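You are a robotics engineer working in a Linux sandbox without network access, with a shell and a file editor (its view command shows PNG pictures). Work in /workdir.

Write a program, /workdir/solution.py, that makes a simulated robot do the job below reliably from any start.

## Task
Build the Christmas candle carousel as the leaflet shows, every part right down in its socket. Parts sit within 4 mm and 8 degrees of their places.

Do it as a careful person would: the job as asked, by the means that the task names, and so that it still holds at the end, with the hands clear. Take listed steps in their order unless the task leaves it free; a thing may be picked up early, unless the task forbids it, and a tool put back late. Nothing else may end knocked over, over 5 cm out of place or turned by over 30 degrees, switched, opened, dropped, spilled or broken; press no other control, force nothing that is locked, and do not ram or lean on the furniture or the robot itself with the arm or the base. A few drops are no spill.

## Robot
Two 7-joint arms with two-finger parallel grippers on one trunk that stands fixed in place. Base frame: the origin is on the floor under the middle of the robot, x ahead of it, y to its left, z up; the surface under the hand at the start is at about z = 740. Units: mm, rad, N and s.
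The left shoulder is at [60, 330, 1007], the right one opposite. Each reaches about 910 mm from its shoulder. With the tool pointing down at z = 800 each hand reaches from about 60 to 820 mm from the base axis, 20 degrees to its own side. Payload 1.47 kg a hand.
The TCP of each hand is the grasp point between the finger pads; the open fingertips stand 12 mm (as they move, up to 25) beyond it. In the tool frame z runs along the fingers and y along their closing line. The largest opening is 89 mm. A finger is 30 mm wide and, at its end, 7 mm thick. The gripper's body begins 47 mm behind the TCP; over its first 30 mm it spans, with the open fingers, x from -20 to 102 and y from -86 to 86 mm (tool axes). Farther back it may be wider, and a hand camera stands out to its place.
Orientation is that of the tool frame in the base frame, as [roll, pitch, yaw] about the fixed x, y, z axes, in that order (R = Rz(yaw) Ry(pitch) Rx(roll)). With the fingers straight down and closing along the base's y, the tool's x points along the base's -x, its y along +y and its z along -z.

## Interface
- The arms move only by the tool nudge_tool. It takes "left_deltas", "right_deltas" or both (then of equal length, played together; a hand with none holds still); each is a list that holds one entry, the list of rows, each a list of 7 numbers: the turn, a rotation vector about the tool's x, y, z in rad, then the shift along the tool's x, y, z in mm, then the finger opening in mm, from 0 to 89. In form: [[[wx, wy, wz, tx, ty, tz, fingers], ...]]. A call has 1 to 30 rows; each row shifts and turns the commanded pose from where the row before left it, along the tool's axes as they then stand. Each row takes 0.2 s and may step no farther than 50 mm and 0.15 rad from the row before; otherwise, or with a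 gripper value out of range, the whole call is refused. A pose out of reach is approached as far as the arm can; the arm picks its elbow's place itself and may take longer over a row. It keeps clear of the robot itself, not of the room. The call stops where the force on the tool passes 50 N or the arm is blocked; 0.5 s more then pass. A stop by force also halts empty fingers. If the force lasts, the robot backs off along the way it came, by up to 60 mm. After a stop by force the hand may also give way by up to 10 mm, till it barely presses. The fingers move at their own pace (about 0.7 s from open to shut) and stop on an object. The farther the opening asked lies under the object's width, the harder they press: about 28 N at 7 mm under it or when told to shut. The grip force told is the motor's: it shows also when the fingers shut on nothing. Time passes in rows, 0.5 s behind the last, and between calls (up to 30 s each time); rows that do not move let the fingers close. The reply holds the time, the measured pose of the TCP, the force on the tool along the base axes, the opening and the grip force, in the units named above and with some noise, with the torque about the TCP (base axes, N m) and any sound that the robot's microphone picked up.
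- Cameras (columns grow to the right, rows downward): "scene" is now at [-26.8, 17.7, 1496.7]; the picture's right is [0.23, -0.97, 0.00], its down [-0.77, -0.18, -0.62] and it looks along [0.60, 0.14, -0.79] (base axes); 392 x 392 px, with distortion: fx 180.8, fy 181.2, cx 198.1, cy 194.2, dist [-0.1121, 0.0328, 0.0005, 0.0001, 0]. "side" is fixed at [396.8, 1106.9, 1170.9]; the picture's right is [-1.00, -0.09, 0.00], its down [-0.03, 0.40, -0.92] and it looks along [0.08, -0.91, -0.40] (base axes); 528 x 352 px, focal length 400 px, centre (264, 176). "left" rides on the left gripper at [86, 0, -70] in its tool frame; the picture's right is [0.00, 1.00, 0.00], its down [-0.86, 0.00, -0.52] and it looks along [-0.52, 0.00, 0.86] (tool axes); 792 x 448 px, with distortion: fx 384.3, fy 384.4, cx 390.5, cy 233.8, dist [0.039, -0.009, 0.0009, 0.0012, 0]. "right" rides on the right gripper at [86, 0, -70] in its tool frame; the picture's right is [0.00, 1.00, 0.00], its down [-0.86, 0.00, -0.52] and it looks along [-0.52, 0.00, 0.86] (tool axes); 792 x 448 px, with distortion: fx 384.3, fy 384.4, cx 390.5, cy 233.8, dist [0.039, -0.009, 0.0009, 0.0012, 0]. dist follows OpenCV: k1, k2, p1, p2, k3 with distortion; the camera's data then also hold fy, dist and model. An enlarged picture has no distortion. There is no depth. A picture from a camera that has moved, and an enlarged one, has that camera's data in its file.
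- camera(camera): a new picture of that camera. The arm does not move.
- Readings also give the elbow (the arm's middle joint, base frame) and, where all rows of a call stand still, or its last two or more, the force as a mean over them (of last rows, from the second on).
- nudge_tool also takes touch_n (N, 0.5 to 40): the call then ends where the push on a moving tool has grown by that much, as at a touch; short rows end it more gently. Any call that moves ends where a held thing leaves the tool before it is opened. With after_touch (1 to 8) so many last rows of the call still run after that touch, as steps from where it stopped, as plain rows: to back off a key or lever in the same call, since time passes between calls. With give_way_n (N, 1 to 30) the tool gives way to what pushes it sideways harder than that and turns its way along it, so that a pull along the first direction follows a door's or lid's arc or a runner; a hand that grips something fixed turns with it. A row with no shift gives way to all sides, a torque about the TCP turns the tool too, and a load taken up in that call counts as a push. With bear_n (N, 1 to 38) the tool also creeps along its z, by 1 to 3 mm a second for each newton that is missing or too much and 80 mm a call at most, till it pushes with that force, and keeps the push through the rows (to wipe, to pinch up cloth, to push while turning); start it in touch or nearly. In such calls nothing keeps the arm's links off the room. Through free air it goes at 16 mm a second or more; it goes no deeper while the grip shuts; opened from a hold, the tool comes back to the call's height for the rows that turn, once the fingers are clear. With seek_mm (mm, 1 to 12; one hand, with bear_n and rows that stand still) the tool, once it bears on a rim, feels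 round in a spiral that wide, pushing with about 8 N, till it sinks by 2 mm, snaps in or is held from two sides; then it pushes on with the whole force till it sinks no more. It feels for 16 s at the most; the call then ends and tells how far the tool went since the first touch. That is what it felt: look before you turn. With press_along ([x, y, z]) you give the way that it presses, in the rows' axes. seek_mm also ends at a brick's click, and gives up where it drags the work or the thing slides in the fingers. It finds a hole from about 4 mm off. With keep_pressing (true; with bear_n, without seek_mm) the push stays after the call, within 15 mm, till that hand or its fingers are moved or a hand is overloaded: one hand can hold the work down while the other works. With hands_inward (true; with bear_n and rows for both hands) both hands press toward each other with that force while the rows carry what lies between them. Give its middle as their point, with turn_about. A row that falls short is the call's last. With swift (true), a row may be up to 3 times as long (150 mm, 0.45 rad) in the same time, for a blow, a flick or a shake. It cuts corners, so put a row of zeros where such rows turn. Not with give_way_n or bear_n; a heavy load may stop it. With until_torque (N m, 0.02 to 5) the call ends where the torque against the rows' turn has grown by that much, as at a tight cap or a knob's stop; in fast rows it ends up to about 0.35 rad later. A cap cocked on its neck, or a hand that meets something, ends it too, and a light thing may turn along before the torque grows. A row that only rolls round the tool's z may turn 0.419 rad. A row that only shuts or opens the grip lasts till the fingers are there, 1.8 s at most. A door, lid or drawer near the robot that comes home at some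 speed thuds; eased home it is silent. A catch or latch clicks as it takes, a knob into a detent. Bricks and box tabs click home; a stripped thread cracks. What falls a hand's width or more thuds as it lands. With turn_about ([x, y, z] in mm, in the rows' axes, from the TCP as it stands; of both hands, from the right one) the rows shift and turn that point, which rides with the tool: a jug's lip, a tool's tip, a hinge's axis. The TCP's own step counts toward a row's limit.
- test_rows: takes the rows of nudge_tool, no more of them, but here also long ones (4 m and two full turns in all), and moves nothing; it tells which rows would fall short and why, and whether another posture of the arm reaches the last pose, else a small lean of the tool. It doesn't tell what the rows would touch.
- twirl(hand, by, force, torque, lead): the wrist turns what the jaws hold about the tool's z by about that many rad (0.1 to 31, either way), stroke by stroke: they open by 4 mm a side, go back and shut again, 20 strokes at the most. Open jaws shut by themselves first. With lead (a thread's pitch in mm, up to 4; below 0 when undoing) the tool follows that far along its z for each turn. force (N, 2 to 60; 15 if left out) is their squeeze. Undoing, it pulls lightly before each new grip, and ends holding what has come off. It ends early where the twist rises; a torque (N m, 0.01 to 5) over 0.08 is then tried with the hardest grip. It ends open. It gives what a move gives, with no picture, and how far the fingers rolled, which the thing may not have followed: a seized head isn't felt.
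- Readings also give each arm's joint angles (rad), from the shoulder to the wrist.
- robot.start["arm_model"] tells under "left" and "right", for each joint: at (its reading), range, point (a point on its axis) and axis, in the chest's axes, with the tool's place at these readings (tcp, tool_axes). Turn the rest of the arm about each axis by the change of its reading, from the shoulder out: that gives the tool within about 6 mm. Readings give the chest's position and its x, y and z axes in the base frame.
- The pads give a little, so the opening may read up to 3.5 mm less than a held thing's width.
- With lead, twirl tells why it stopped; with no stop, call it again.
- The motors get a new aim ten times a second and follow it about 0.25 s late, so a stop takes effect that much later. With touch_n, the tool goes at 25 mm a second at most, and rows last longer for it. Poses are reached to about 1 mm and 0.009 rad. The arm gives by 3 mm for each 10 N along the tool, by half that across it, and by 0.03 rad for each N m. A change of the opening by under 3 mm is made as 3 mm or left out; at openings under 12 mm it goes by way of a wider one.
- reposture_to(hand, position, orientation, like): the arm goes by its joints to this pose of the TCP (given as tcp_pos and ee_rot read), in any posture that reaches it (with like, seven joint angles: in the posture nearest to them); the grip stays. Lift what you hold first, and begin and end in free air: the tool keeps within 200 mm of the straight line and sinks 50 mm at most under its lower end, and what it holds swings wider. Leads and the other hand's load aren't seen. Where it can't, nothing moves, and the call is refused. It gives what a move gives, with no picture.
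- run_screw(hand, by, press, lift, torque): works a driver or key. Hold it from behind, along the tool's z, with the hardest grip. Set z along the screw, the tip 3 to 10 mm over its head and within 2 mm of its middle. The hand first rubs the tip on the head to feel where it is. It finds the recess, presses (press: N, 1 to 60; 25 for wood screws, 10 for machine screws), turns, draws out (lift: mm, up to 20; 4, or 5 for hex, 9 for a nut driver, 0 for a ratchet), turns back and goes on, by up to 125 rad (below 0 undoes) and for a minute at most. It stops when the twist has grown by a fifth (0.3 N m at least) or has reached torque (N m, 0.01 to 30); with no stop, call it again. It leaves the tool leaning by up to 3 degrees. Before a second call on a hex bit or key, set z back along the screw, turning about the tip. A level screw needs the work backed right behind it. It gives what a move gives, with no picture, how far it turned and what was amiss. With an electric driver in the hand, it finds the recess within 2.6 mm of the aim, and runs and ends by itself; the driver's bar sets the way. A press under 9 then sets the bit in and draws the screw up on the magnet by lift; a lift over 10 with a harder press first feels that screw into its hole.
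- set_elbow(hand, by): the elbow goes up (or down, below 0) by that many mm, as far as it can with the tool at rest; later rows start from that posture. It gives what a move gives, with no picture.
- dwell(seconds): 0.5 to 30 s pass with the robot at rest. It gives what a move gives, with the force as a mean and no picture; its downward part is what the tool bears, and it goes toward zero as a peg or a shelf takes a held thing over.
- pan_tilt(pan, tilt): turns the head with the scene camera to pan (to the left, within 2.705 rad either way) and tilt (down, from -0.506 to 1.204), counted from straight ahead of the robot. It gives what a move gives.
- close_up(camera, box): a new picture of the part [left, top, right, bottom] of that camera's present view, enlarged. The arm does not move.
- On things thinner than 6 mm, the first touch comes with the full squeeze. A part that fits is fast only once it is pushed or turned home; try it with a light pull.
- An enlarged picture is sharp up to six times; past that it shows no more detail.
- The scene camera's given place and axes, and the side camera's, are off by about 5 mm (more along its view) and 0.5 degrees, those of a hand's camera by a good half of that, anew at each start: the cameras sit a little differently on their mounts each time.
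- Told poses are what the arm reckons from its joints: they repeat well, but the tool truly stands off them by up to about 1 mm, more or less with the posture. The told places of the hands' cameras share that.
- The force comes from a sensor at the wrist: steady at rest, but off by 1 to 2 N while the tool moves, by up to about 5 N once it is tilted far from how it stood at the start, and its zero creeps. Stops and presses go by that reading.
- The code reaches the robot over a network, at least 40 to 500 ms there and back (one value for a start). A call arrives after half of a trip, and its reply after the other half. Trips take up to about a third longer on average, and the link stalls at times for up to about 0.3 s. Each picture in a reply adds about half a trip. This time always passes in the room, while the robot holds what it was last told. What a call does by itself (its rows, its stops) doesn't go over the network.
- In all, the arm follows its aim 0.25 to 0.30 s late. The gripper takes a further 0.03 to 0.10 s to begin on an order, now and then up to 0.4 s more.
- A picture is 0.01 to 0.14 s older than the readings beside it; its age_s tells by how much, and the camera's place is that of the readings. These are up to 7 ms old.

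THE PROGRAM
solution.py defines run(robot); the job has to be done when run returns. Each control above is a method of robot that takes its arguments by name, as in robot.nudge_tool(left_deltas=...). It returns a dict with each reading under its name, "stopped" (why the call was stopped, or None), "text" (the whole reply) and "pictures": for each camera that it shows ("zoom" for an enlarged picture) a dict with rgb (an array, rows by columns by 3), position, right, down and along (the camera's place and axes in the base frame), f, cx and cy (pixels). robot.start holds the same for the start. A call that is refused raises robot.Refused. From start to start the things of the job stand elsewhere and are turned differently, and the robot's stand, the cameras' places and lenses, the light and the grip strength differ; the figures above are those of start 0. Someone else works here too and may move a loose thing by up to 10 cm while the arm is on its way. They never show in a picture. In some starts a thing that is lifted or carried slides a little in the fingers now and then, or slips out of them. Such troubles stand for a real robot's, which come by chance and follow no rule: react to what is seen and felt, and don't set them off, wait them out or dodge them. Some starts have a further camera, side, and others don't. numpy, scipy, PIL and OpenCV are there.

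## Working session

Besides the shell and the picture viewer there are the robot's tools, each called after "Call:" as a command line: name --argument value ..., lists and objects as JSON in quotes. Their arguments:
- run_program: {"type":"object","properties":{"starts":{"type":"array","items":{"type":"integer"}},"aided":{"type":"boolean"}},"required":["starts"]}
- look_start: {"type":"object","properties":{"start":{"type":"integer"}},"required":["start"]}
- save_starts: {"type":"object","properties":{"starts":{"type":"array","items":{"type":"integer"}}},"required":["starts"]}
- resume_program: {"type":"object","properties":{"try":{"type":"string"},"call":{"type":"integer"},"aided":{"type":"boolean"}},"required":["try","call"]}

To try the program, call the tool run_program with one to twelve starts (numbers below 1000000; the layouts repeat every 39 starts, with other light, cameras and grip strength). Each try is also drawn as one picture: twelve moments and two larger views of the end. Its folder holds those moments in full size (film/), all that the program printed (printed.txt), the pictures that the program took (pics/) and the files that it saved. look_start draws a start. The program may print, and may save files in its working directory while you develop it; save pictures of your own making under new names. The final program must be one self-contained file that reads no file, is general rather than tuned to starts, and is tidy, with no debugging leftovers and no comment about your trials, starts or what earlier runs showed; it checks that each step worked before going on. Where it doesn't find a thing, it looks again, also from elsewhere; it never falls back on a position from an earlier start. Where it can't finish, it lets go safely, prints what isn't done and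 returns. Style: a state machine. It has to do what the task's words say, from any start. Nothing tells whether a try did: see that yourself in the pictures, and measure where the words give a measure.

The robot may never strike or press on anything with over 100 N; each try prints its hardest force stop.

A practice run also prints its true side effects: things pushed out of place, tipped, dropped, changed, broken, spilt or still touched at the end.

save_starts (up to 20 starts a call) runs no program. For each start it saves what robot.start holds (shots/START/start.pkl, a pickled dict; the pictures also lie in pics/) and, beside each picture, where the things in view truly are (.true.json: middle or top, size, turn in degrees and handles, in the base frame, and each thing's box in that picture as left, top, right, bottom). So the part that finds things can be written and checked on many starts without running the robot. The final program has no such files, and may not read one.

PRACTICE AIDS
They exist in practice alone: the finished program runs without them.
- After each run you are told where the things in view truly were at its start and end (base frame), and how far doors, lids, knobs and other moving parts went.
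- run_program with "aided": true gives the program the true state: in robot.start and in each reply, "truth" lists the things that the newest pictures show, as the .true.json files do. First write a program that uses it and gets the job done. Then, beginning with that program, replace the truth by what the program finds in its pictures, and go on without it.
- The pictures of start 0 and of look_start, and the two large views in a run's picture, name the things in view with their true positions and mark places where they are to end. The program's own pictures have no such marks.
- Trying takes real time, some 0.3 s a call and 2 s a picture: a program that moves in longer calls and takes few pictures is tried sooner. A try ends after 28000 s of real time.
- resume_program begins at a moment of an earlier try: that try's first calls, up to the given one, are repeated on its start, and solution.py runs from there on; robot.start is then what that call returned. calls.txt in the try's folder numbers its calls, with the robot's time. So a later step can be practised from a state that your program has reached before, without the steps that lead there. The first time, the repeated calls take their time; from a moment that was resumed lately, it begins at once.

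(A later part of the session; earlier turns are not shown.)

View /workdir/runs/023_start31/film.png

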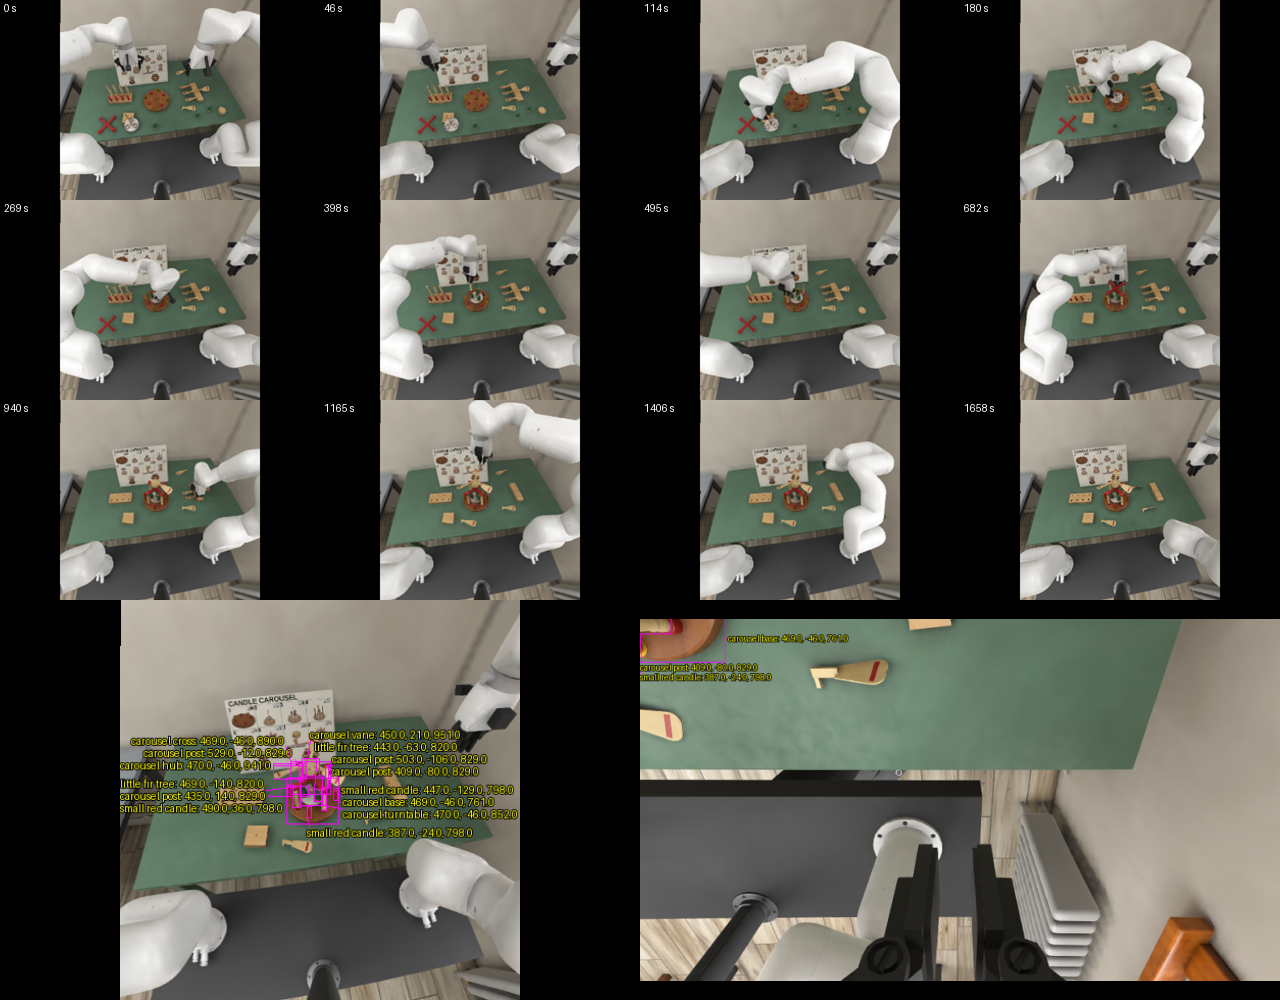

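```bash
cd /workdir && cat runs/023_start31/notes.txt | cut -c1-220
```

```text
[0] START t=0 real=0
   travel left 21 [-0.17 -0.01  0.11  0.    0.06  0.   -0.08] [0.87 0.  ]
   travel right 20 [ 0.56 -0.05 -0.34 -0.01 -0.21  0.03  0.27] [0.79 0.  ]
[6] SURVEY t=21 real=16
   travel left 7 [ 0.01 -0.   -0.01  0.   -0.01 -0.    0.01] [1. 0.]
   travel left 9 [-0.11  0.    0.12  0.   -0.04 -0.01  0.03] [1.57 0.01]
   travel left 19 [-0.02 -0.    0.03  0.   -0.01 -0.    0.01] [0.84 0.01]
   travel left 32 [-0.24  0.01  0.27 -0.   -0.04 -0.02  0.03] [1.45 0.01]
   travel left 19 [-0.59 -0.04  0.51 -0.    0.14  0.   -0.11] [0.84 0.  ]
   travel left 6 [ 0.01 -0.01 -0.01  0.   -0.01 -0.    0.01] [1.36 0.  ]
   travel right 8 [ 0.22 -0.01 -0.16 -0.   -0.23  0.02  0.19] [0.58 0.  ]
   travel right 11 [ 0.19  0.   -0.21 -0.    0.06  0.   -0.04] [0.23 0.  ]
   travel right 18 [ 0.29  0.01 -0.33  0.01  0.06 -0.02 -0.04] [0.33 0.  ]
   travel right 31 [ 0.01 -0.   -0.01  0.   -0.   -0.   -0.  ] [0.73 0.01]
   travel right 20 [-0.1  -0.01  0.1   0.01  0.   -0.01 -0.01] [0.98 0.01]
   scene leaflet at [749, 36, 871]; base at [468, -47, 760]; turntable at [286, 146, 832]; cross at [317, 324, 745]; post rack at [528, 233, 750]; vane rack at [496, -379, 750]; post at [547, 162, 813]; post at [554, 255
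[31] CHOOSE t=73 real=101
[31] PICK t=73 real=102
   plan turntable at [286, 146, 832] right  lean 0 cost 0.5
   travel right 6 [-0.36  0.02  0.39 -0.   -0.09  0.    0.06] [1.14 0.01]
   found turntable at [286, 146, 832] [0.32 0.58 0.91] [ 0.8 -0.4 -0.1] z 740.27 0.84 0.96 910
   settle 2 [-0.13 -0.47 -0.13] 0.0058
   down [0.13 0.07 0.23] [ 0.3 -0.3  0.2] None
   grip 4.8 4.7 26.7 [ 0.  -0.2  0.2]
   lifted 4.8 [ 0.3 -0.2 -0.8] 0.9
   slid? 0.78 0.73 0.77 0.72 [ 0.5  0.9 -0.3]
   hold [0.   0.06 0.29] [-0.  -0.2 -0.1] 0.78 0.73 0.97 864
[40] CARRY t=119 real=139
   travel right 4 [-0.15  0.    0.15 -0.   -0.02  0.    0.01] [0.59 0.01]
[41] INSERT t=124 real=144
   hold [-0.43 -0.09  0.37] [ 0.  -0.5  0. ] 0.82 0.81 0.96 867
   found base at [468, -47, 760] [-0.43  0.19  0.18] [-0.1 -0.   0. ] z 739.32 0.82 0.94 682
   settle 4 [ 0.29  0.05 -0.08] 0.0063
   found base at [467, -47, 760] [ 0.22 -0.18 -0.15] [ 0.  -0.2  0. ] z 739.17 0.89 0.96 730
   miss [0.03 0.41 0.23]
   in 0 [ 1.34 -0.5   0.13] [ 0.7 -0.2 -0.3] stopped in row 20
[49] RELEASE t=135 real=160
   found base at [467, -47, 760] [-0.01  0.27  0.05] [ 0.   0.1 -0. ] z 739.22 0.87 0.94 774
   found turntable at [468, -47, 852] [0.22 0.4  0.94] [-0.1  0.2 -0. ] z 760.15 0.84 0.95 883
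   seated turntable 0 [-0.03  0.45  0.94] [-0.2  0.1  0. ]
[52] CHOOSE t=138 real=167
[52] PICK t=138 real=171
   plan tree at [282, -319, 769] right  lean -20 cost 2.7
   travel right 12 [ 0.1  -0.01 -0.1   0.01 -0.03 -0.    0.03] [1.12 0.  ]
   found tree at [282, -319, 769] [-1.92 -0.03 -0.37] [0.1 0.  4.1] z 739.28 0.85 0.96 191
   settle 4 [-0.35  0.36  0.08] 0.0045
   down [ 0.05 -0.16 -0.18] [ 0.1 -0.5  0.2] None
   grip 22.8 23.0 24.3 [ 0.  -0.3  0.1]
   lifted 22.8 [-0.1 -0.3  0. ] 0.0
   hold [-0.23 -0.12  0.64] [ 0.2  0.3 -0.2] 0.93 0.93 0.88 420
[63] CARRY t=162 real=191
   travel right 23 [-0.19  0.    0.24  0.   -0.11  0.02  0.07] [1.46 0.01]
[64] INSERT t=168 real=198
   hold [-0.08 -0.03  0.08] [-0.  -0.1 -0.2] 0.9 0.89 0.94 416
   found turntable at [468, -46, 853] [ 0.65 -0.36  0.08] [-0.1 -0.4  0.1] z 760.24 0.82 0.97 539
   settle 2 [-0.25 -0.03 -0.79] 0.0072
   found turntable at [468, -46, 853] [-0.7  -0.59 -0.69] [ 0.   0.2 -0.1] z 759.55 0.8 0.97 370
   miss [0.27 0.92 1.48]
   settle 1 [-0.02  0.36  0.23] 0.0031
   found turntable at [468, -47, 852] [-0.07 -0.01 -0.4 ] [ 0. -0.  0.] z 759.14 0.77 0.96 365
   miss [ 0.28 -0.23  0.17]
   in 0 [ 0.65  0.17 -1.13] [0.  0.2 0.4] stopped in row 10
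[72] RELEASE t=180 real=218
   found turntable at [468, -47, 852] [ 0.03 -0.59  0.48] [-2.3  0.2 -1.3] z 759.62 0.88 0.95 591
   found tree at [470, -15, 818] [-0.27 -0.7  -0.59] [-0.2 -0.1 -0.2] z 787.62 0.87 0.94 177
   seated tree 1 [-0.69  0.23 -0.62] [-0.1  0.2  0. ]
[75] CHOOSE t=183 real=226
[75] PICK t=183 real=228
   plan tree at [322, -428, 769] right  lean -20 cost 2.6
   travel right 18 [ 0.3   0.   -0.3  -0.   -0.03 -0.    0.02] [0.98 0.01]
   found tree at [322, -428, 769] [-2.68  0.57 -1.17] [0.1 0.1 3.5] z 738.22 0.87 0.95 191
   settle 3 [-0.29  0.15  0.03] 0.0053
   down [-0.31  0.05  0.17] [ 0.2 -0.4  0. ] None
   grip 22.8 23.0 21.8 [ 0.1 -0.6  0. ]
   lifted 22.8 [ 0.2 -0.3  0. ] 0.1
   hold [-0.14 -0.02 -0.77] [-0.1  0.2 -0.3] 0.95 0.95 0.91 420
[86] CARRY t=208 real=251
   travel right 8 [-0.05 -0.01  0.06  0.01 -0.02 -0.01  0.02] [1.4  0.01]
[87] INSERT t=212 real=255
   hold [ 0.06 -0.07 -0.03] [ 0.   0.1 -0.2] 0.93 0.94 0.91 421
   found turntable at [468, -44, 852] [0.03 1.69 0.07] [ 0.5  0.1 -0.1] z 759.7 0.87 0.96 519
   settle 4 [-0.3   0.08 -0.51] 0.0031
   found turntable at [468, -43, 852] [-0.22 -0.72 -0.63] [-0.2 -0.2  0.1] z 759.06 0.81 0.96 374
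   miss [0.29 0.68 1.03]
   settle 2 [ 0.23  0.06 -0.03] 0.0087
   found turntable at [468, -43, 851] [-0.31  0.3   0.23] [0.1 0.  0.1] z 759.29 0.83 0.95 362
   miss [ 0.2  -0.22 -0.16]
   in 0 [ 0.46  0.43 -1.45] [ 0.1 -0.5  0.2] stopped in row 9 
[98] RELEASE t=226 real=276
   found turntable at [468, -43, 852] [-0.44  0.31  0.18] [1.7 2.3 2.1] z 759.46 0.88 0.94 561
   found tree at [496, -62, 818] [-0.67  0.01  0.53] [ 0.6  0.9 -0. ] z 788.9 0.88 0.92 182
   seated tree 0 [-0.6  -0.35  0.5 ] [ 0.1  1.1 -0. ]
[101] CHOOSE t=229 real=283
[101] PICK t=229 real=287
   plan tree at [254, -9, 769] left  lean -20 cost 2.7
   travel right 12 [ 0.34 -0.02 -0.21 -0.   -0.13  0.01  0.15] [0.54 0.01]
   travel left 13 [-0.66  0.07  0.69 -0.01 -0.19  0.03  0.16] [0.89 0.01]
   found tree at [254, -9, 769] [ 0.11  2.63 -1.61] [0.1 0.1 4.5] z 738.18 0.85 0.95 197
   settle 3 [-0.37 -0.25 -0.43] 0.004
   down [ 0.17  0.15 -0.77] [-0.4  0.2  0. ] None
   grip 22.4 23.0 25.5 [-0.5  0.4  0. ]
   lifted 22.4 [-0.4  0.6 -0.5] 0.5
   hold [ 0.22  0.23 -0.88] [-0.2  0.5  0.2] 0.9 0.91 0.96 416
[112] CARRY t=257 real=305
   travel left 15 [-0.65  0.11  0.76 -0.03 -0.36  0.14  0.23] [0.54 0.01]
[113] INSERT t=261 real=309
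   hold [ 0.02 -0.01  0.03] [ 0.   0.1 -0. ] 0.91 0.89 0.88 418
   found turntable at [471, -46, 852] [ 0.48 -2.44  0.73] [-0.2 -0.7 -0.6] z 760.19 0.81 0.95 497
   settle 3 [ 0.01  0.22 -0.69] 0.0031
   found turntable at [470, -48, 853] [ 0.55  1.73 -0.68] [0.  0.2 0.5] z 759.51 0.75 0.96 341
   miss [ 0.17 -1.94  1.25]
   settle 4 [ 0.37  0.16 -0.05] 0.0083
   found turntable at [471, -46, 852] [-0.17  0.19 -0.18] [ 0.1 -0.1  0. ] z 759.33 0.73 0.94 353
   miss [ 0.01 -0.33  0.28]
   in 0 [ 0.11 -0.49 -2.03] [0.3 0.  0.5] stopped in row 10
[125] RELEASE t=278 real=336
   found turntable at [471, -46, 852] [0.92 0.22 0.64] [ 2.3 -4.   0.3] z 759.97 0.84 0.91 534
   found tree at [439, -64, 818] [0.79 0.23 0.13] [ 0.6 -0.9  0.3] z 788.63 0.84 0.95 185
   seated tree 2 [-0.73  0.39  0.09] [ 0.2  1.  -0. ]
[128] CHOOSE t=281 real=344
[128] PICK t=281 real=346
   plan post at [547, 162, 813] left  lean -10 cost 0.9
!! PICK: there is no free way for the left hand
[128] RECOVER t=281 real=346
[130] SURVEY t=291 real=354
   travel left 22 [-0.1   0.    0.08 -0.01  0.09  0.03 -0.07] [0.84 0.  ]
   travel left 9 [-0.23  0.01  0.25 -0.01 -0.06  0.01  0.04] [1.46 0.01]
   travel left 19 [-0.13  0.01  0.15 -0.01 -0.02  0.01  0.01] [1.05 0.01]
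   travel left 32 [-0.44  0.02  0.49  0.   -0.07 -0.03  0.05] [0.45 0.  ]
   travel left 19 [-0.75 -0.06  0.64 -0.    0.2   0.01 -0.16] [0.64 0.  ]
   travel left 6 [-0.14 -0.    0.09  0.    0.06  0.   -0.07] [0.9  0.01]
   travel right 7 [ 0.05 -0.   -0.04  0.   -0.05  0.    0.03] [0.86 0.01]
   travel right 11 [ 0.01  0.   -0.01  0.    0.   -0.   -0.  ] [0.79 0.  ]
   travel right 17 [ 0.12 -0.   -0.14  0.01  0.03 -0.02 -0.02] [0.8  0.01]
   travel right 31 [-0.19  0.    0.23  0.01 -0.06 -0.03  0.03] [0.69 0.01]
   travel right 20 [-0.32 -0.    0.31  0.01  0.01 -0.01 -0.02] [1.04 0.01]
   review tree at [466, -18, 819] [ 0.2  0.3 -4.5] 0.7 0.82
   scene leaflet at [749, 35, 871]; base at [467, -47, 761]; turntable at [465, -50, 852]*; cross at [317, 324, 744]; post rack at [528, 234, 749]; vane rack at [496, -379, 751]; post at [547, 163, 813]; post at [554, 25
[158] CHOOSE t=352 real=417
[158] PICK t=352 real=418
   plan post at [547, 163, 813] left  lean -10 cost 0.9
   travel right 9 [ 0.36 -0.02 -0.23 -0.   -0.13  0.01  0.16] [1.3  0.01]
   travel left 9 [-0.4   0.03  0.45 -0.01 -0.13  0.02  0.09] [0.83 0.  ]
   found post at [547, 163, 813] [ 0.2   0.02 -0.11] [-0.4 -0.3  0.5] z 745.91 0.91 1.0 249
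   settle 2 [-0.27 -0.24  0.14] 0.0053
   down [-0.43  0.04  0.06] [-0.1  0.5  0.3] None
   grip 15.2 16.1 20.4 [-0.2  0.5  0.3]
   drawn 0.02 0.45
   lifted 15.2 [-0.1  0.3 -0.2] 0.5
   hold [ 0.29 -0.2  -0.3 ] [ 0.1 -0.1 -0.2] 0.81 0.77 0.98 435
[171] CARRY t=394 real=439
   travel left 9 [-0.29  0.03  0.41  0.   -0.21  0.01  0.12] [0.32 0.01]
[172] INSERT t=398 real=441
   hold [ 0.11 -0.03 -0.04] [-0.  0. -0.] 0.9 0.82 0.95 430
   found base at [467, -47, 761] [ 0.13  0.04 -0.08] [ 0.  -0.  -0.1] z 739.5 0.88 0.92 624
   settle 10 [ 0.09  0.31 -0.18] 0.0087
   found base at [468, -47, 761] [-0.03  0.46 -0.08] [-0.  -0.1 -0.1] z 739.43 0.92 0.95 615
   miss [-0.68 -0.18  0.12]
   settle 2 [0.32 0.2  0.28] 0.0094
   found base at [467, -47, 760] [ 0.06 -0.07 -0.04] [-0. -0. -0.] z 739.39 0.92 0.94 610
   miss [-0.24  0.3  -0.27]
   in 0 [-0.3  -0.55  0.23] [-0.3  0.4  0.5] stopped in row 13
[189] RELEASE t=417 real=465
   found base at [468, -47, 760] [-0.24 -0.03  0.22] [ 0.   0.1 -0. ] z 739.6 0.86 0.93 607
   found post at [528, -14, 828] [ 0.25 -0.05  0.15] [-0.1  0.1 -0. ] z 761.34 0.94 0.98 265
   seated post 3 [0.24 0.09 0.15] [-0.1  0.   0. ]
[192] CHOOSE t=420 real=469
[192] PICK t=420 real=470
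   plan post at [554, 255, 814] left  lean -10 cost 1.0
   travel left 16 [-0.35  0.02  0.38 -0.01 -0.08  0.02  0.06] [1.06 0.01]
   found post at [554, 255, 814] [-0.06 -1.29  0.11] [-0.2 -0.  -0.8] z 746.85 0.87 0.99 236
   settle 2 [ 0.43  0.24 -0.5 ] 0.0042
   down [-0.33 -0.04 -0.7 ] [-0.2  0.2  0.2] None
   grip 15.2 16.1 20.9 [-0.3  0.4  0.2]
   drawn 0.02 0.26
   lifted 15.2 [-0.3  0.2 -0.2] 0.4
   hold [-0.24 -0.46  0.74] [0.3 0.1 0. ] 0.92 0.86 0.94 426
[203] CARRY t=441 real=492
   travel left 28 [-0.21  0.02  0.34  0.01 -0.21 -0.01  0.11] [1.37 0.01]
[204] INSERT t=449 real=500
   hold [ 0.05 -0.16  0.11] [0.1 0.1 0.2] 0.89 0.82 0.97 434
   found base at [467, -47, 761] [ 0.25 -0.68 -0.07] [-0.  -0.1  0.1] z 739.54 0.9 0.94 519
   settle 6 [ 0.35 -0.38  0.09] 0.0053
   found base at [468, -47, 761] [ 0.2   0.59 -0.06] [ 0.1 -0.1 -0.1] z 739.47 0.91 0.95 517
   miss [-0.26  0.37  0.  ]
   in 0 [-0.5  -0.23  0.2 ] [-0.1  0.5  0.6] stopped in row 13
[214] RELEASE t=461 real=518
   found base at [468, -47, 760] [-0.06 -0.14  0.51] [ 0.1  0.1 -0. ] z 739.98 0.89 0.93 510
   found post at [500, -108, 829] [ 0.17 -0.1   0.33] [ 0.  -0.1  0. ] z 761.87 0.92 1.0 259
   seated post 2 [ 0.17 -0.09  0.33] [ 0.  -0.1  0. ]
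[217] CHOOSE t=464 real=523
[217] PICK t=464 real=523
   plan post at [551, 209, 813] left  lean 0 cost 0.8
   travel left 14 [-0.21  0.01  0.22 -0.   -0.04 -0.    0.03] [1.13 0.01]
   found post at [551, 209, 813] [-0.09  0.39  0.13] [ 0.2  0.  -0.1] z 746.31 0.78 0.98 231
   settle 1 [0.32 0.19 0.4 ] 0.0088
   down [0.28 0.41 0.9 ] [ 0.2 -0.1  0.4] None
   grip 15.6 16.1 19.6 [ 0.3 -0.7  0.2]
   drawn 0.02 0.36
   lifted 15.6 [ 0.  -0.1 -0.1] 0.5
   hold [-0.82  0.97  0.58] [-0.5  0.2 -0. ] 0.89 0.82 0.98 464
[228] CARRY t=485 real=545
   travel left 8 [-0.42  0.01  0.44  0.   -0.06 -0.    0.05] [0.64 0.  ]
[229] INSERT t=488 real=549
   hold [ 0.14 -0.19 -0.38] [ 0.1 -0.1  0.1] 0.87 0.83 0.92 462
   found base at [468, -47, 761] [ 0.06  0.31 -0.52] [ 0.1 -0.  -0. ] z 739.46 0.83 0.94 350
   settle 6 [ 0.25  0.28 -0.35] 0.003
   found base at [468, -47, 760] [ 0.17 -0.26 -0.3 ] [-0.2 -0.1  0.2] z 739.16 0.9 0.96 328
   miss [-0.09  0.2   0.86]
   in 0 [-0.09  0.17  0.36] [0.2 0.2 0.4] stopped in row 14
[239] RELEASE t=500 real=567
   found base at [468, -47, 760] [-0.51 -0.01  0.31] [ 0.1  0.1 -0.1] z 739.46 0.82 0.94 340
   found post at [435, 14, 828] [-0.1   0.05 -0.42] [-0.1  0.   0. ] z 760.86 0.87 0.97 228
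   seated post 0 [-0.11 -0.01 -0.42] [-0.1 -0.  -0. ]
[242] CHOOSE t=503 real=572
[242] PICK t=503 real=572
   plan post at [558, 301, 813] left  lean 10 cost 0.9
   travel left 11 [-0.11  0.    0.11 -0.    0.    0.   -0.01] [1.15 0.01]
   found post at [558, 301, 813] [-0.2  -1.08 -0.04] [-0.5 -0.1 -1.2] z 746.15 0.79 0.99 210
   settle 4 [-0.48  0.09 -0.39] 0.0076
   down [ 0.48  0.01 -0.91] [ 0.4 -0.1  0.2] None
   grip 15.6 16.1 19.9 [ 0.3 -0.2  0.3]
   drawn 0.02 0.37
   lifted 15.6 [ 0.3 -0.3 -0.2] 0.4
   hold [-0.14 -0.27  0.35] [0.2 0.  0.1] 0.87 0.82 0.98 512
[255] CARRY t=525 real=592
   travel left 15 [-0.48  0.02  0.5  -0.   -0.12  0.01  0.08] [0.46 0.  ]
[256] INSERT t=532 real=598
   hold [0.26 0.62 0.15] [-0.3  0.2  0. ] 0.78 0.85 0.93 516
   found base at [467, -47, 760] [ 0.6  -1.18  0.65] [ 0.  -0.1 -0. ] z 740.11 0.82 0.92 564
   settle 3 [ 0.37 -0.06  0.55] 0.0049
   found base at [468, -48, 761] [-0.32  0.83 -0.64] [-0.  -0.   0.1] z 739.47 0.86 0.94 510
   miss [-0.69 -0.15  0.13]
   settle 5 [ 0.04 -0.37 -0.53] 0.0042
   found base at [468, -47, 760] [0.31 0.26 0.04] [ 0. -0.  0.] z 739.52 0.86 0.94 516
   miss [0.03 0.35 0.53]
   in 0 [ 0.02 -0.05 -0.37] [ 0.7 -0.4  0.6] stopped in row 14
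[269] RELEASE t=547 real=621
   found base at [468, -47, 761] [-0.09  0.06  0.02] [0.  0.1 0. ] z 739.53 0.83 0.91 547
   found post at [407, -80, 828] [ 0.04  0.04 -0.03] [-0.3 -0.   0.2] z 761.17 0.87 0.94 223
   seated post 1 [ 0.01  0.06 -0.03] [-0.2 -0.2 -0. ]
[272] CHOOSE t=550 real=627
[272] PICK t=550 real=629
   plan cross at [317, 324, 744] left  lean -10 cost 1.8
   travel left 19 [ 0.01 -0.   -0.01 -0.   -0.    0.   -0.  ] [1.09 0.01]
   found cross at [317, 324, 744] [ 0.69 -0.54  0.59] [-0.3 -0.  -0. ] z 739.05 0.78 0.97 730
   settle 1 [0.4  0.12 0.36] 0.0036
   down [-0.2  -0.22 -0.66] [0.5 0.2 0.5] None
   grip 16.0 16.0 18.3 [0.6 0.4 0.5]
   lifted 16.0 [ 0.5  0.5 -0.2] 0.6
   slid? 0.71 0.64 0.7 0.64 [-0.  0.  0.]
   hold [ 0.1  -0.08  0.11] [ 0.1 -0.1  0.2] 0.71 0.64 0.88 467
[281] CARRY t=568 real=647
   travel left 17 [-0.24  0.01  0.31  0.01 -0.12 -0.02  0.08] [0.89 0.  ]
[283] INSERT t=576 real=656
   slid? 0.71 0.64 0.72 0.64 [-0. -0. -0.]
   hold [ 0.06  0.03 -0.06] [-0.   0.  -0.1] 0.71 0.64 0.99 466
   found base at [468, -47, 761] [-1.19  0.09  0.15] [-0.1  0.2 -0. ] z 739.69 0.82 0.92 567
   found turntable at [464, -49, 852] [ 2.05 -0.06  1.38] [-0.  -0.5  0.6] z 761.07 0.76 0.86 1080
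   settle 5 [-0.41  0.16 -0.29] 0.0068
   in 0 [-0.97  0.1  -0.59] [ 0.1  0.4 -0.1] None
   centre [0.4 0.4 0. ] None
   settle 3 [ 0.04 -0.42 -0.55] 0.0015
   found base at [467, -47, 761] [ 1.02 -0.2  -0.19] [-0.1 -0.2  0.1] z 739.49 0.9 0.93 601
< truncated lines 266-424 >
...1  0.31] [ 1.3 -1.5  0.2] z 949.21 0.98 0.95 145
   seated vane 2 [-0.01 -0.17  0.31] [0.1 2.  0.2]
[461] CHOOSE t=920 real=1199
[461] PICK t=920 real=1199
   plan vane at [427, -318, 762] right  lean 10 cost 3.6
   travel right 22 [-0.05  0.    0.05  0.    0.01 -0.01 -0.01] [0.88 0.01]
   found vane at [427, -318, 762] [ 0.9  -0.78  0.87] [-0.8  1.1 -0.3] z 762.34 0.93 0.94 147
   settle 3 [-0.43 -0.06 -0.59] 0.0051
   down [ 0.63  0.16 -0.11] [ 0.7 -0.2  0.4] None
   grip 8.0 7.9 28.0 [ 0.4 -0.2  0.4]
   drawn 0.02 0.31
   lifted 8.0 [ 0.6 -0.1  0. ] 0.5
   hold [-0.94  0.28  0.58] [-0.6 -0.2  0. ] 0.84 0.75 0.98 81
[474] CARRY t=943 real=1224
   travel right 15 [-0.43  0.01  0.45  0.   -0.04  0.    0.03] [0.51 0.  ]
[476] INSERT t=949 real=1232
   slid? 0.83 0.73 0.88 0.79 [ 0.1 -0.3 -0.1]
   hold [-0.34 -0.04  0.78] [-0.1 -1.   0. ] 0.83 0.73 0.83 84
   found hub at [469, -47, 941] [0.04 0.19 0.01] [-0.5  0.6  0.5] z 930.63 0.94 0.99 281
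   settle 1 [ 0.02 -0.12  0.53] 0.0083
   found hub at [469, -47, 941] [ 0.1   0.08 -0.46] [ 0.2 -0.3 -0.2] z 930.17 0.97 0.99 693
   miss [ 0.11  0.   -0.1 ]
   in 0 [ 1.25 -1.01 -2.05] [0.4 0.  3.2] None
[481] RELEASE t=958 real=1253
   found hub at [469, -47, 940] [0.17 0.55 0.32] [-4.4 -1.   0.4] z 930.49 0.96 0.99 267
   found vane at [449, 21, 950] [-0.02  0.04  0.41] [-1.5 -1.4 -0.1] z 950.24 0.97 0.95 151
   seated vane 0 [ 0.03 -0.02  0.41] [-0.9  1.8 -0. ]
[484] CHOOSE t=960 real=1259
[484] PICK t=960 real=1260
   plan vane at [491, -313, 762] right  lean 10 cost 3.6
   travel right 13 [-0.09 -0.    0.09  0.   -0.01  0.    0.  ] [1.26 0.  ]
   found vane at [491, -313, 762] [ 1.03 -1.47  0.66] [-0.5  0.9 -0.1] z 762.52 0.95 0.95 147
   settle 2 [ 0.2  -0.19  0.71] 0.0065
   down [ 0.3  -0.01  0.29] [ 0.4 -0.2  0.3] None
   grip 8.0 7.9 27.9 [ 0.6 -0.5  0.2]
   drawn 0.02 0.34
   lifted 8.0 [ 0.7 -0.1  0.1] 0.2
   hold [-1.21  0.18  1.25] [-0.3 -0.5 -0. ] 0.87 0.77 0.95 82
[497] CARRY t=983 real=1284
   travel right 41 [-0.53  0.04  0.61  0.   -0.13 -0.    0.09] [1.   0.01]
[500] INSERT t=994 real=1299
   slid? 0.79 0.68 0.82 0.75 [-1.1  0.3 -0.5]
   hold [-0.13 -0.01 -0.08] [-0.   0.8 -0.1] 0.79 0.68 1.0 81
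   found hub at [469, -46, 940] [-0.1   0.3   0.05] [ 0.7 -0.9 -0.1] z 930.54 0.9 1.0 240
   settle 8 [ 0.38  0.03 -0.08] 0.0065
   found hub at [469, -45, 941] [ 0.07 -0.5  -0.28] [-0.3  0.3 -0.1] z 930.26 0.97 0.99 607
   miss [-0.61  0.23  0.49]
   settle 5 [-0.03 -0.38 -0.04] 0.0078
   found hub at [469, -46, 940] [0.06 0.02 0.05] [-0.  0. -0.] z 930.31 0.97 0.99 615
   miss [-0.12  0.33  0.  ]
   in 0 [-0.34  0.53 -1.12] [ 0.8 -0.2  3.9] None
[518] RELEASE t=1016 real=1336
   found hub at [469, -46, 940] [ 0.29 -0.15  0.2 ] [0.5 4.7 0.2] z 930.51 0.91 1.0 233
   found vane at [537, -63, 952] [-0.12 -0.17  0.4 ] [0.4 1.9 0.1] z 950.86 0.97 0.94 144
   seated vane 4 [-0.08 -0.19  0.4 ] [-0.1  1.9  0.1]
[522] CHOOSE t=1021 real=1346
[522] PICK t=1021 real=1347
   plan vane at [502, -445, 762] right  lean 0 cost 5.2
   travel right 9 [-0.19  0.    0.19 -0.   -0.03  0.    0.01] [0.57 0.01]
   found vane at [502, -445, 762] [ 0.96 -0.76  0.49] [ 0.3 -0.7  0.5] z 761.97 0.88 0.94 147
   settle 1 [-0.31 -0.34  0.08] 0.0016
   down [-0.19  0.44  0.12] [ 0.6 -0.2  0.3] None
   grip 8.0 7.9 27.7 [ 0.5 -0.3  0.3]
   drawn 0.02 0.29
   lifted 8.0 [ 0.6 -0.2  0.2] 0.0
   slid? 0.86 0.72 0.95 0.88 [-0.1 -0.9 -1.3]
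   hold [-1.18  0.13  0.5 ] [-0.8  0.3  1. ] 0.95 0.88 0.91 117
[533] CARRY t=1040 real=1367
[533] SET_DOWN t=1040 real=1367
   travel right 18 [-0.09 -0.    0.1   0.01 -0.06 -0.01  0.03] [0.72 0.01]
   down [ 0.17 -0.06 -0.61] [ 0.7 -0.1  0.3] stopped in row 8 
[537] RELEASE t=1049 real=1380
   found vane at [570, -229, 753] [ 6.43 -2.52 -0.44] [-0.4  0.5  2.6] z 752.63 0.41 0.7 174
[540] CHOOSE t=1052 real=1384
[540] PICK t=1052 real=1385
   plan vane at [577, -234, 753] right  lean 0 cost 3.5
   travel right 1 [-0.09  0.    0.09 -0.   -0.06  0.    0.03] [1.02 0.  ]
   found vane at [577, -234, 753] [-1.16 -0.14 -0.17] [ 0.3  0.2 -0.1] z 752.46 0.47 0.62 165
   settle 2 [-0.2   0.05 -0.4 ] 0.0091
   down [ 1.   -0.05 -0.3 ] [ 0.4 -0.1  0.2] None
   grip 8.0 7.9 28.5 [ 1.1 -0.2  2.8]
   lifted 8.0 [0.4 0.  0. ] 0.1
   slid? 0.24 0.14 0.71 0.72 [-0.1  0.1  6.5]
   hold [ 0.41 -0.23 -6.59] [0.8 1.3 0.1] 0.71 0.72 0.92 86
[549] CARRY t=1065 real=1400
[549] SET_DOWN t=1065 real=1400
   travel right 21 [-0.48  0.03  0.48 -0.   -0.22  0.01  0.15] [0.28 0.01]
   down [-0.03  0.3   5.07] [0.3 0.  0.3] stopped in row 5 
[553] RELEASE t=1080 real=1421
   found vane at [294, 35, 758] [4.32 4.88 0.34] [0.8 0.4 2.8] z 759.12 0.47 0.68 174
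[556] CHOOSE t=1083 real=1425
[556] PICK t=1083 real=1428
   plan vane at [301, 39, 758] right  lean 0 cost 3.2
   travel right 5 [-0.51  0.03  0.52  0.   -0.18  0.    0.12] [1.02 0.01]
   found vane at [301, 39, 758] [ 0.71 -0.35  1.29] [ 1.4 -1.1 -1.1] z 760.41 0.48 0.66 160
   settle 1 [-0.45  0.28 -0.07] 0.0052
   down [ 0.45 -0.28  0.07] [0.6 0.  0. ] None
   grip 0.0 7.9 22.3 [1.8 0.1 2.2]
!! PICK: the fingers did not shut on the vane at [301, 39, 758]
[562] RECOVER t=1096 real=1440
[564] SURVEY t=1100 real=1445
   travel right 18 [ 0.19 -0.01 -0.12  0.   -0.07  0.    0.09] [1.27 0.  ]
   travel left 8 [ 0.37 -0.06 -0.27  0.02 -0.27 -0.08  0.24] [0.66 0.01]
   travel left 10 [ 0.29  0.   -0.33  0.    0.08  0.02 -0.03] [0.96 0.02]
   travel left 22 [ 0.27 -0.   -0.26 -0.   -0.01  0.01  0.02] [0.51 0.01]
   travel left 31 [-0.04 -0.01  0.05  0.02 -0.02 -0.02  0.01] [1.39 0.02]
   travel left 17 [-0.08 -0.    0.07  0.01  0.01 -0.01  0.  ] [0.97 0.02]
   travel left 7 [ 0.38 -0.03 -0.24  0.   -0.14  0.01  0.19] [1.01 0.01]
   travel right 7 [-0.15 -0.01  0.11  0.01  0.14 -0.02 -0.11] [1.17 0.01]
   travel right 11 [-0.28  0.01  0.33 -0.01 -0.11  0.03  0.07] [0.98 0.  ]
   travel right 14 [-0.04 -0.    0.06  0.   -0.02  0.01  0.02] [1.38 0.01]
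   travel right 31 [-0.51  0.    0.51 -0.   -0.   -0.    0.  ] [1.35 0.  ]
   travel right 21 [-0.7  -0.    0.69 -0.    0.02 -0.   -0.01] [0.93 0.  ]
   review vane at [301, 39, 758] [0.8 0.3 0.2] 0.51 0.74
   review tree at [468, -15, 814] [0.  0.2 0. ] 0.59 0.8
   scene leaflet at [749, 36, 871]; base at [468, -46, 761]; turntable at [469, -46, 852]*; cross at [469, -46, 889]*; post rack at [529, 234, 750]; vane rack at [497, -379, 749]; post at [529, -11, 829]*; post at [503, 
[595] CHOOSE t=1165 real=1531
[595] PICK t=1165 real=1534
   plan vane at [300, 40, 758] left  lean 0 cost 3.3
   travel right 13 [-0.03  0.    0.02 -0.    0.01  0.   -0.01] [0.36 0.01]
   travel left 24 [-0.72 -0.03  0.72 -0.    0.12 -0.   -0.08] [0.57 0.01]
   found vane at [300, 40, 758] [-1.13 -0.69 -0.08] [-0.1  0.2  2.8] z 760.58 0.46 0.68 173
   settle 1 [ 0.22 -0.04  0.56] 0.0056
   down [0.58 0.04 0.44] [-0.1 -0.5  0.3] None
   grip 0.0 7.9 22.1 [ 1.  -0.4  2.9]
!! PICK: the fingers did not shut on the vane at [301, 38, 758]
[604] RECOVER t=1209 real=1569
[606] SURVEY t=1213 real=1573
   travel left 37 [ 0.64 -0.11 -0.52  0.02 -0.41 -0.08  0.32] [0.23 0.  ]
   travel left 9 [ 0.38  0.04 -0.5  -0.02  0.25  0.06 -0.13] [1.3 0. ]
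   travel left 21 [ 0.73  0.11 -0.92  0.02  0.29 -0.05 -0.18] [1.31 0.01]
   travel left 29 [ 0.14  0.   -0.21  0.    0.08  0.03 -0.05] [1.22 0.01]
   travel left 18 [ 0.14 -0.   -0.13  0.   -0.02  0.    0.02] [0.57 0.  ]
   travel left 7 [ 0.53 -0.05 -0.33 -0.01 -0.2   0.03  0.25] [1.21 0.  ]
   travel right 8 [-0.48 -0.08  0.37  0.    0.45 -0.01 -0.35] [1.26 0.01]
   travel right 11 [-0.4   0.04  0.51 -0.02 -0.26  0.06  0.14] [1.42 0.  ]
   travel right 14 [-0.14  0.01  0.25 -0.01 -0.12  0.03  0.06] [0.29 0.  ]
   travel right 31 [-0.74  0.22  1.04  0.02 -0.58 -0.08  0.32] [0.98 0.  ]
   travel right 17 [-0.49  0.05  0.62 -0.01 -0.2   0.04  0.12] [1.07 0.01]
   review vane at [301, 38, 758] [-3.8 -2.6  1.4] 0.42 0.74
   review tree at [468, -15, 814] [0.  0.1 0.3] 0.66 0.8
   scene leaflet at [756, 36, 871]; base at [469, -46, 761]; turntable at [469, -46, 853]*; cross at [469, -46, 889]*; post rack at [528, 234, 749]; vane rack at [497, -380, 749]; post at [529, -12, 828]*; post at [504, 
[634] CHOOSE t=1273 real=1663
[634] PICK t=1273 real=1665
   plan vane at [748, -321, 746] right  lean 30 cost 5.1
   travel right 17 [-0.1  -0.01  0.13 -0.   -0.06  0.06  0.01] [1.44 0.01]
   found vane at [748, -321, 746] [0. 0. 0.] [0. 0. 0.] z 752.6 0.0 0.0 0
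!! PICK: the vane at [748, -321, 746] is not where it was
[636] RECOVER t=1308 real=1692
[638] SURVEY t=1312 real=1695
   travel right 27 [ 0.33 -0.03 -0.2   0.   -0.12  0.    0.15] [0.41 0.01]
   travel left 6 [ 0.21 -0.   -0.12 -0.01 -0.19  0.04  0.17] [0.73 0.  ]
   travel left 10 [-0.02  0.    0.02 -0.    0.    0.   -0.  ] [1.4 0. ]
   travel left 15 [ 0.01  0.01 -0.02 -0.01  0.    0.01 -0.01] [0.63 0.01]
   travel left 30 [ 0.01  0.   -0.02 -0.   -0.    0.    0.  ] [0.8  0.01]
   travel left 21 [-0.6  -0.04  0.51  0.    0.14 -0.02 -0.12] [1.06 0.  ]
   travel left 14 [ 0.27 -0.01 -0.17 -0.   -0.1   0.01  0.12] [1.   0.01]
   travel right 9 [ 0.57 -0.12 -0.33  0.02 -0.45 -0.1   0.43] [0.91 0.01]
   travel right 11 [ 0.58  0.   -0.59 -0.    0.02  0.   -0.01] [1.18 0.01]
   travel right 22 [ 0.22 -0.01 -0.18 -0.   -0.07  0.03  0.05] [0.81 0.  ]
   travel right 31 [ 0.16  0.01 -0.21 -0.01  0.06  0.03 -0.04] [0.32 0.01]
   travel right 18 [-0.   -0.    0.    0.   -0.   -0.01 -0.  ] [0.92 0.  ]
   review turntable at [469, -46, 851] [ 1.8 -0.4  0.2] 0.67 0.83
   review tree at [469, -15, 813] [-0.1  0.2  1.4] 0.59 0.77
   scene leaflet at [751, 36, 870]; base at [468, -46, 760]; turntable at [469, -45, 852]*; cross at [470, -46, 889]*; post rack at [529, 234, 749]; vane rack at [497, -380, 750]; post at [528, -12, 828]*; post at [503, 
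[663] CHOOSE t=1370 real=1781
[663] PICK t=1370 real=1782
   plan vane at [749, -321, 745] right  lean 0 cost 5.5
   travel right 13 [ 0.14  0.01 -0.12 -0.01  0.37  0.   -0.29] [1.49 0.01]
   found vane at [749, -321, 745] [0.81 0.49 0.34] [-0.2 -0.3  0. ] z 751.82 0.95 0.92 134
   settle 1 [-0.26 -0.41 -0.68] 0.0085
   down [-1.04 -0.19  6.48] [0.4 0.3 0.5] stopped in row 8 
!! PICK: the fingers met something over the vane at [749, -321, 745]
[668] RECOVER t=1411 real=1815
[670] SURVEY t=1415 real=1818
   travel right 14 [ 0.26 -0.01 -0.16 -0.   -0.1   0.01  0.12] [0.57 0.01]
   travel left 7 [ 0.49 -0.07 -0.39  0.01 -0.34 -0.06  0.26] [1.26 0.01]
   travel left 10 [ 0.31  0.03 -0.41 -0.02  0.2   0.05 -0.1 ] [0.77 0.  ]
   travel left 21 [ 0.65  0.06 -0.77  0.02  0.19 -0.05 -0.13] [1.13 0.  ]
   travel left 29 [ 0.01  0.   -0.01 -0.01 -0.    0.01  0.  ] [0.78 0.01]
   travel left 17 [ 0.17 -0.   -0.17  0.   -0.   -0.   -0.  ] [0.82 0.  ]
   travel left 8 [ 0.56 -0.05 -0.34 -0.01 -0.21  0.04  0.26] [0.58 0.01]
   travel right 8 [-0.09 -0.    0.08 -0.    0.08 -0.01 -0.06] [0.52 0.  ]
   travel right 11 [-0.15  0.01  0.19 -0.01 -0.1   0.02  0.05] [0.95 0.  ]
   travel right 14 [ 0.06  0.   -0.13  0.01  0.08 -0.01 -0.03] [0.42 0.  ]
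   travel right 30 [-0.49  0.05  0.59  0.01 -0.2  -0.05  0.11] [0.65 0.  ]
   travel right 19 [-0.39  0.02  0.44 -0.01 -0.08  0.02  0.06] [0.34 0.01]
   review tree at [468, -15, 816] [0.1 0.2 0.1] 0.7 0.68
   review tree at [497, -62, 820] [ 0.  -0.1  0.7] 0.81 0.65
   scene leaflet at [751, 34, 872]; base at [469, -46, 761]; turntable at [470, -46, 852]*; cross at [470, -46, 890]*; post rack at [529, 234, 750]; vane rack at [497, -379, 750]; post at [529, -11, 829]*; post at [503, 
[697] CHOOSE t=1471 real=1900
[697] PICK t=1471 real=1901
   plan vane at [752, -320, 746] right  lean 0 cost 5.2
   travel right 13 [-0.07  0.    0.06 -0.01 -0.16  0.01  0.12] [0.92 0.  ]
   found vane at [752, -320, 746] [ 0.38 -0.64  0.49] [-0.6 -0.4  0.2] z 753.38 0.91 0.92 137
   settle 4 [-0.17 -0.19 -0.08] 0.0041
   down [ 0.27 -0.61 -0.02] [0.5 0.2 0.1] None
   grip 8.0 7.9 28.0 [0.6 0.5 0.6]
   lifted 8.0 [ 0.5  0.4 -0.4] 0.5
   slid? 0.85 0.74 0.86 0.77 [0.2 0.1 0.1]
   hold [-0.96 -0.39  1.35] [ 1.3 -0.9 -0.1] 0.85 0.74 0.8 95
[709] CARRY t=1518 real=1941
[709] SET_DOWN t=1518 real=1941
   travel right 32 [-0.48  0.17  0.74 -0.   -0.54 -0.01  0.33] [0.97 0.  ]
   down [-0.45  0.68 -1.35] [0.6 0.2 0.4] stopped in row 8 
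[714] RELEASE t=1531 real=1959
   found vane at [569, -229, 746] [-0.18 -0.07  0.55] [ 0.4 -1.4  0.1] z 752.61 0.95 0.91 128
[717] CHOOSE t=1534 real=1963
[717] PICK t=1534 real=1964
   plan vane at [570, -229, 746] right  lean 0 cost 3.5
   travel right 11 [-0.49  0.17  0.75  0.   -0.53 -0.01  0.32] [1.06 0.  ]
   found vane at [570, -229, 746] [-0.52  0.02 -0.15] [-0.1  0.1 -0. ] z 752.45 0.89 0.94 132
   settle 2 [ 0.12 -0.19 -0.06] 0.0039
   down [-0.52  0.59 -0.74] [0.5 0.  0.4] None
   grip 0.0 7.9 21.9 [2.  0.2 3.7]
!! PICK: the fingers did not shut on the vane at [569, -229, 746]
[725] RECOVER t=1548 real=1977
[727] SURVEY t=1551 real=1980
   travel right 15 [-0.52 -0.05  0.33 -0.01  0.19  0.03 -0.24] [1.31 0.01]
   travel left 7 [ 0.06  0.01 -0.04 -0.01 -0.05  0.02  0.04] [0.88 0.01]
   travel left 10 [-0.09  0.01  0.09 -0.01 -0.    0.02 -0.01] [1.   0.01]
   travel left 14 [ 0.03  0.   -0.04 -0.    0.01  0.   -0.01] [1.4 0. ]
   travel left 30 [-0.17  0.01  0.15 -0.01  0.04  0.02 -0.03] [0.66 0.01]
   travel left 21 [-0.51 -0.    0.5  -0.    0.02  0.   -0.02] [0.55 0.01]
   travel left 15 [ 0.29 -0.01 -0.18 -0.   -0.11  0.01  0.13] [0.36 0.  ]
   travel right 7 [-0.08  0.01  0.06 -0.01  0.04  0.03 -0.03] [1.   0.01]
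   travel right 9 [-0.2   0.01  0.23  0.   -0.06 -0.02  0.04] [1.82 0.01]
   travel right 21 [-0.41 -0.02  0.36 -0.    0.1  -0.02 -0.08] [1.12 0.01]
   travel right 30 [-0.36  0.06  0.58  0.01 -0.26 -0.06  0.15] [1.22 0.  ]
   travel right 15 [-0.58 -0.03  0.49 -0.02  0.17  0.03 -0.13] [1.33 0.01]
   review vane at [569, -229, 746] [-0.1 -0.5  0.3] 0.56 0.52
   review tree at [471, -12, 815] [-0.2  0.1 -0.4] 0.5 0.68
   review tree at [497, -60, 822] [-0.  -0.4 -2.9] 0.68 0.76
   review tree at [443, -58, 822] [ 0.1 -0.2  0.1] 0.57 0.74
   scene leaflet at [749, 36, 870]; base at [468, -46, 760]; turntable at [472, -41, 853]*; cross at [469, -46, 889]*; post rack at [529, 235, 751]; vane rack at [498, -380, 750]; post at [528, -12, 828]*; post at [503, 
[753] CHOOSE t=1608 real=2064
[753] PICK t=1608 real=2066
   plan vane at [358, -278, 746] right  lean 0 cost 3.8
   travel right 11 [-0.31  0.01  0.31  0.   -0.05 -0.01  0.05] [0.68 0.01]
   found vane at [358, -278, 746] [-0.37 -0.02 -0.02] [-0.  -0.7  0.1] z 752.42 0.84 0.95 128
   settle 2 [ 0.25 -0.21 -0.36] 0.0049
   down [-0.55  0.41 -0.34] [0.7 0.3 0.5] None
   grip 0.0 7.9 22.4 [2.6 0.7 5.4]
!! PICK: the fingers did not shut on the vane at [357, -278, 746]
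[760] GIVE_UP t=1649 real=2098
   travel right 11 [-0.21 -0.    0.13 -0.    0.08  0.01 -0.1 ] [0.92 0.  ]
[764] REPORT t=1658 real=2107
!! Not done, still to be built in: 3 x vane
```

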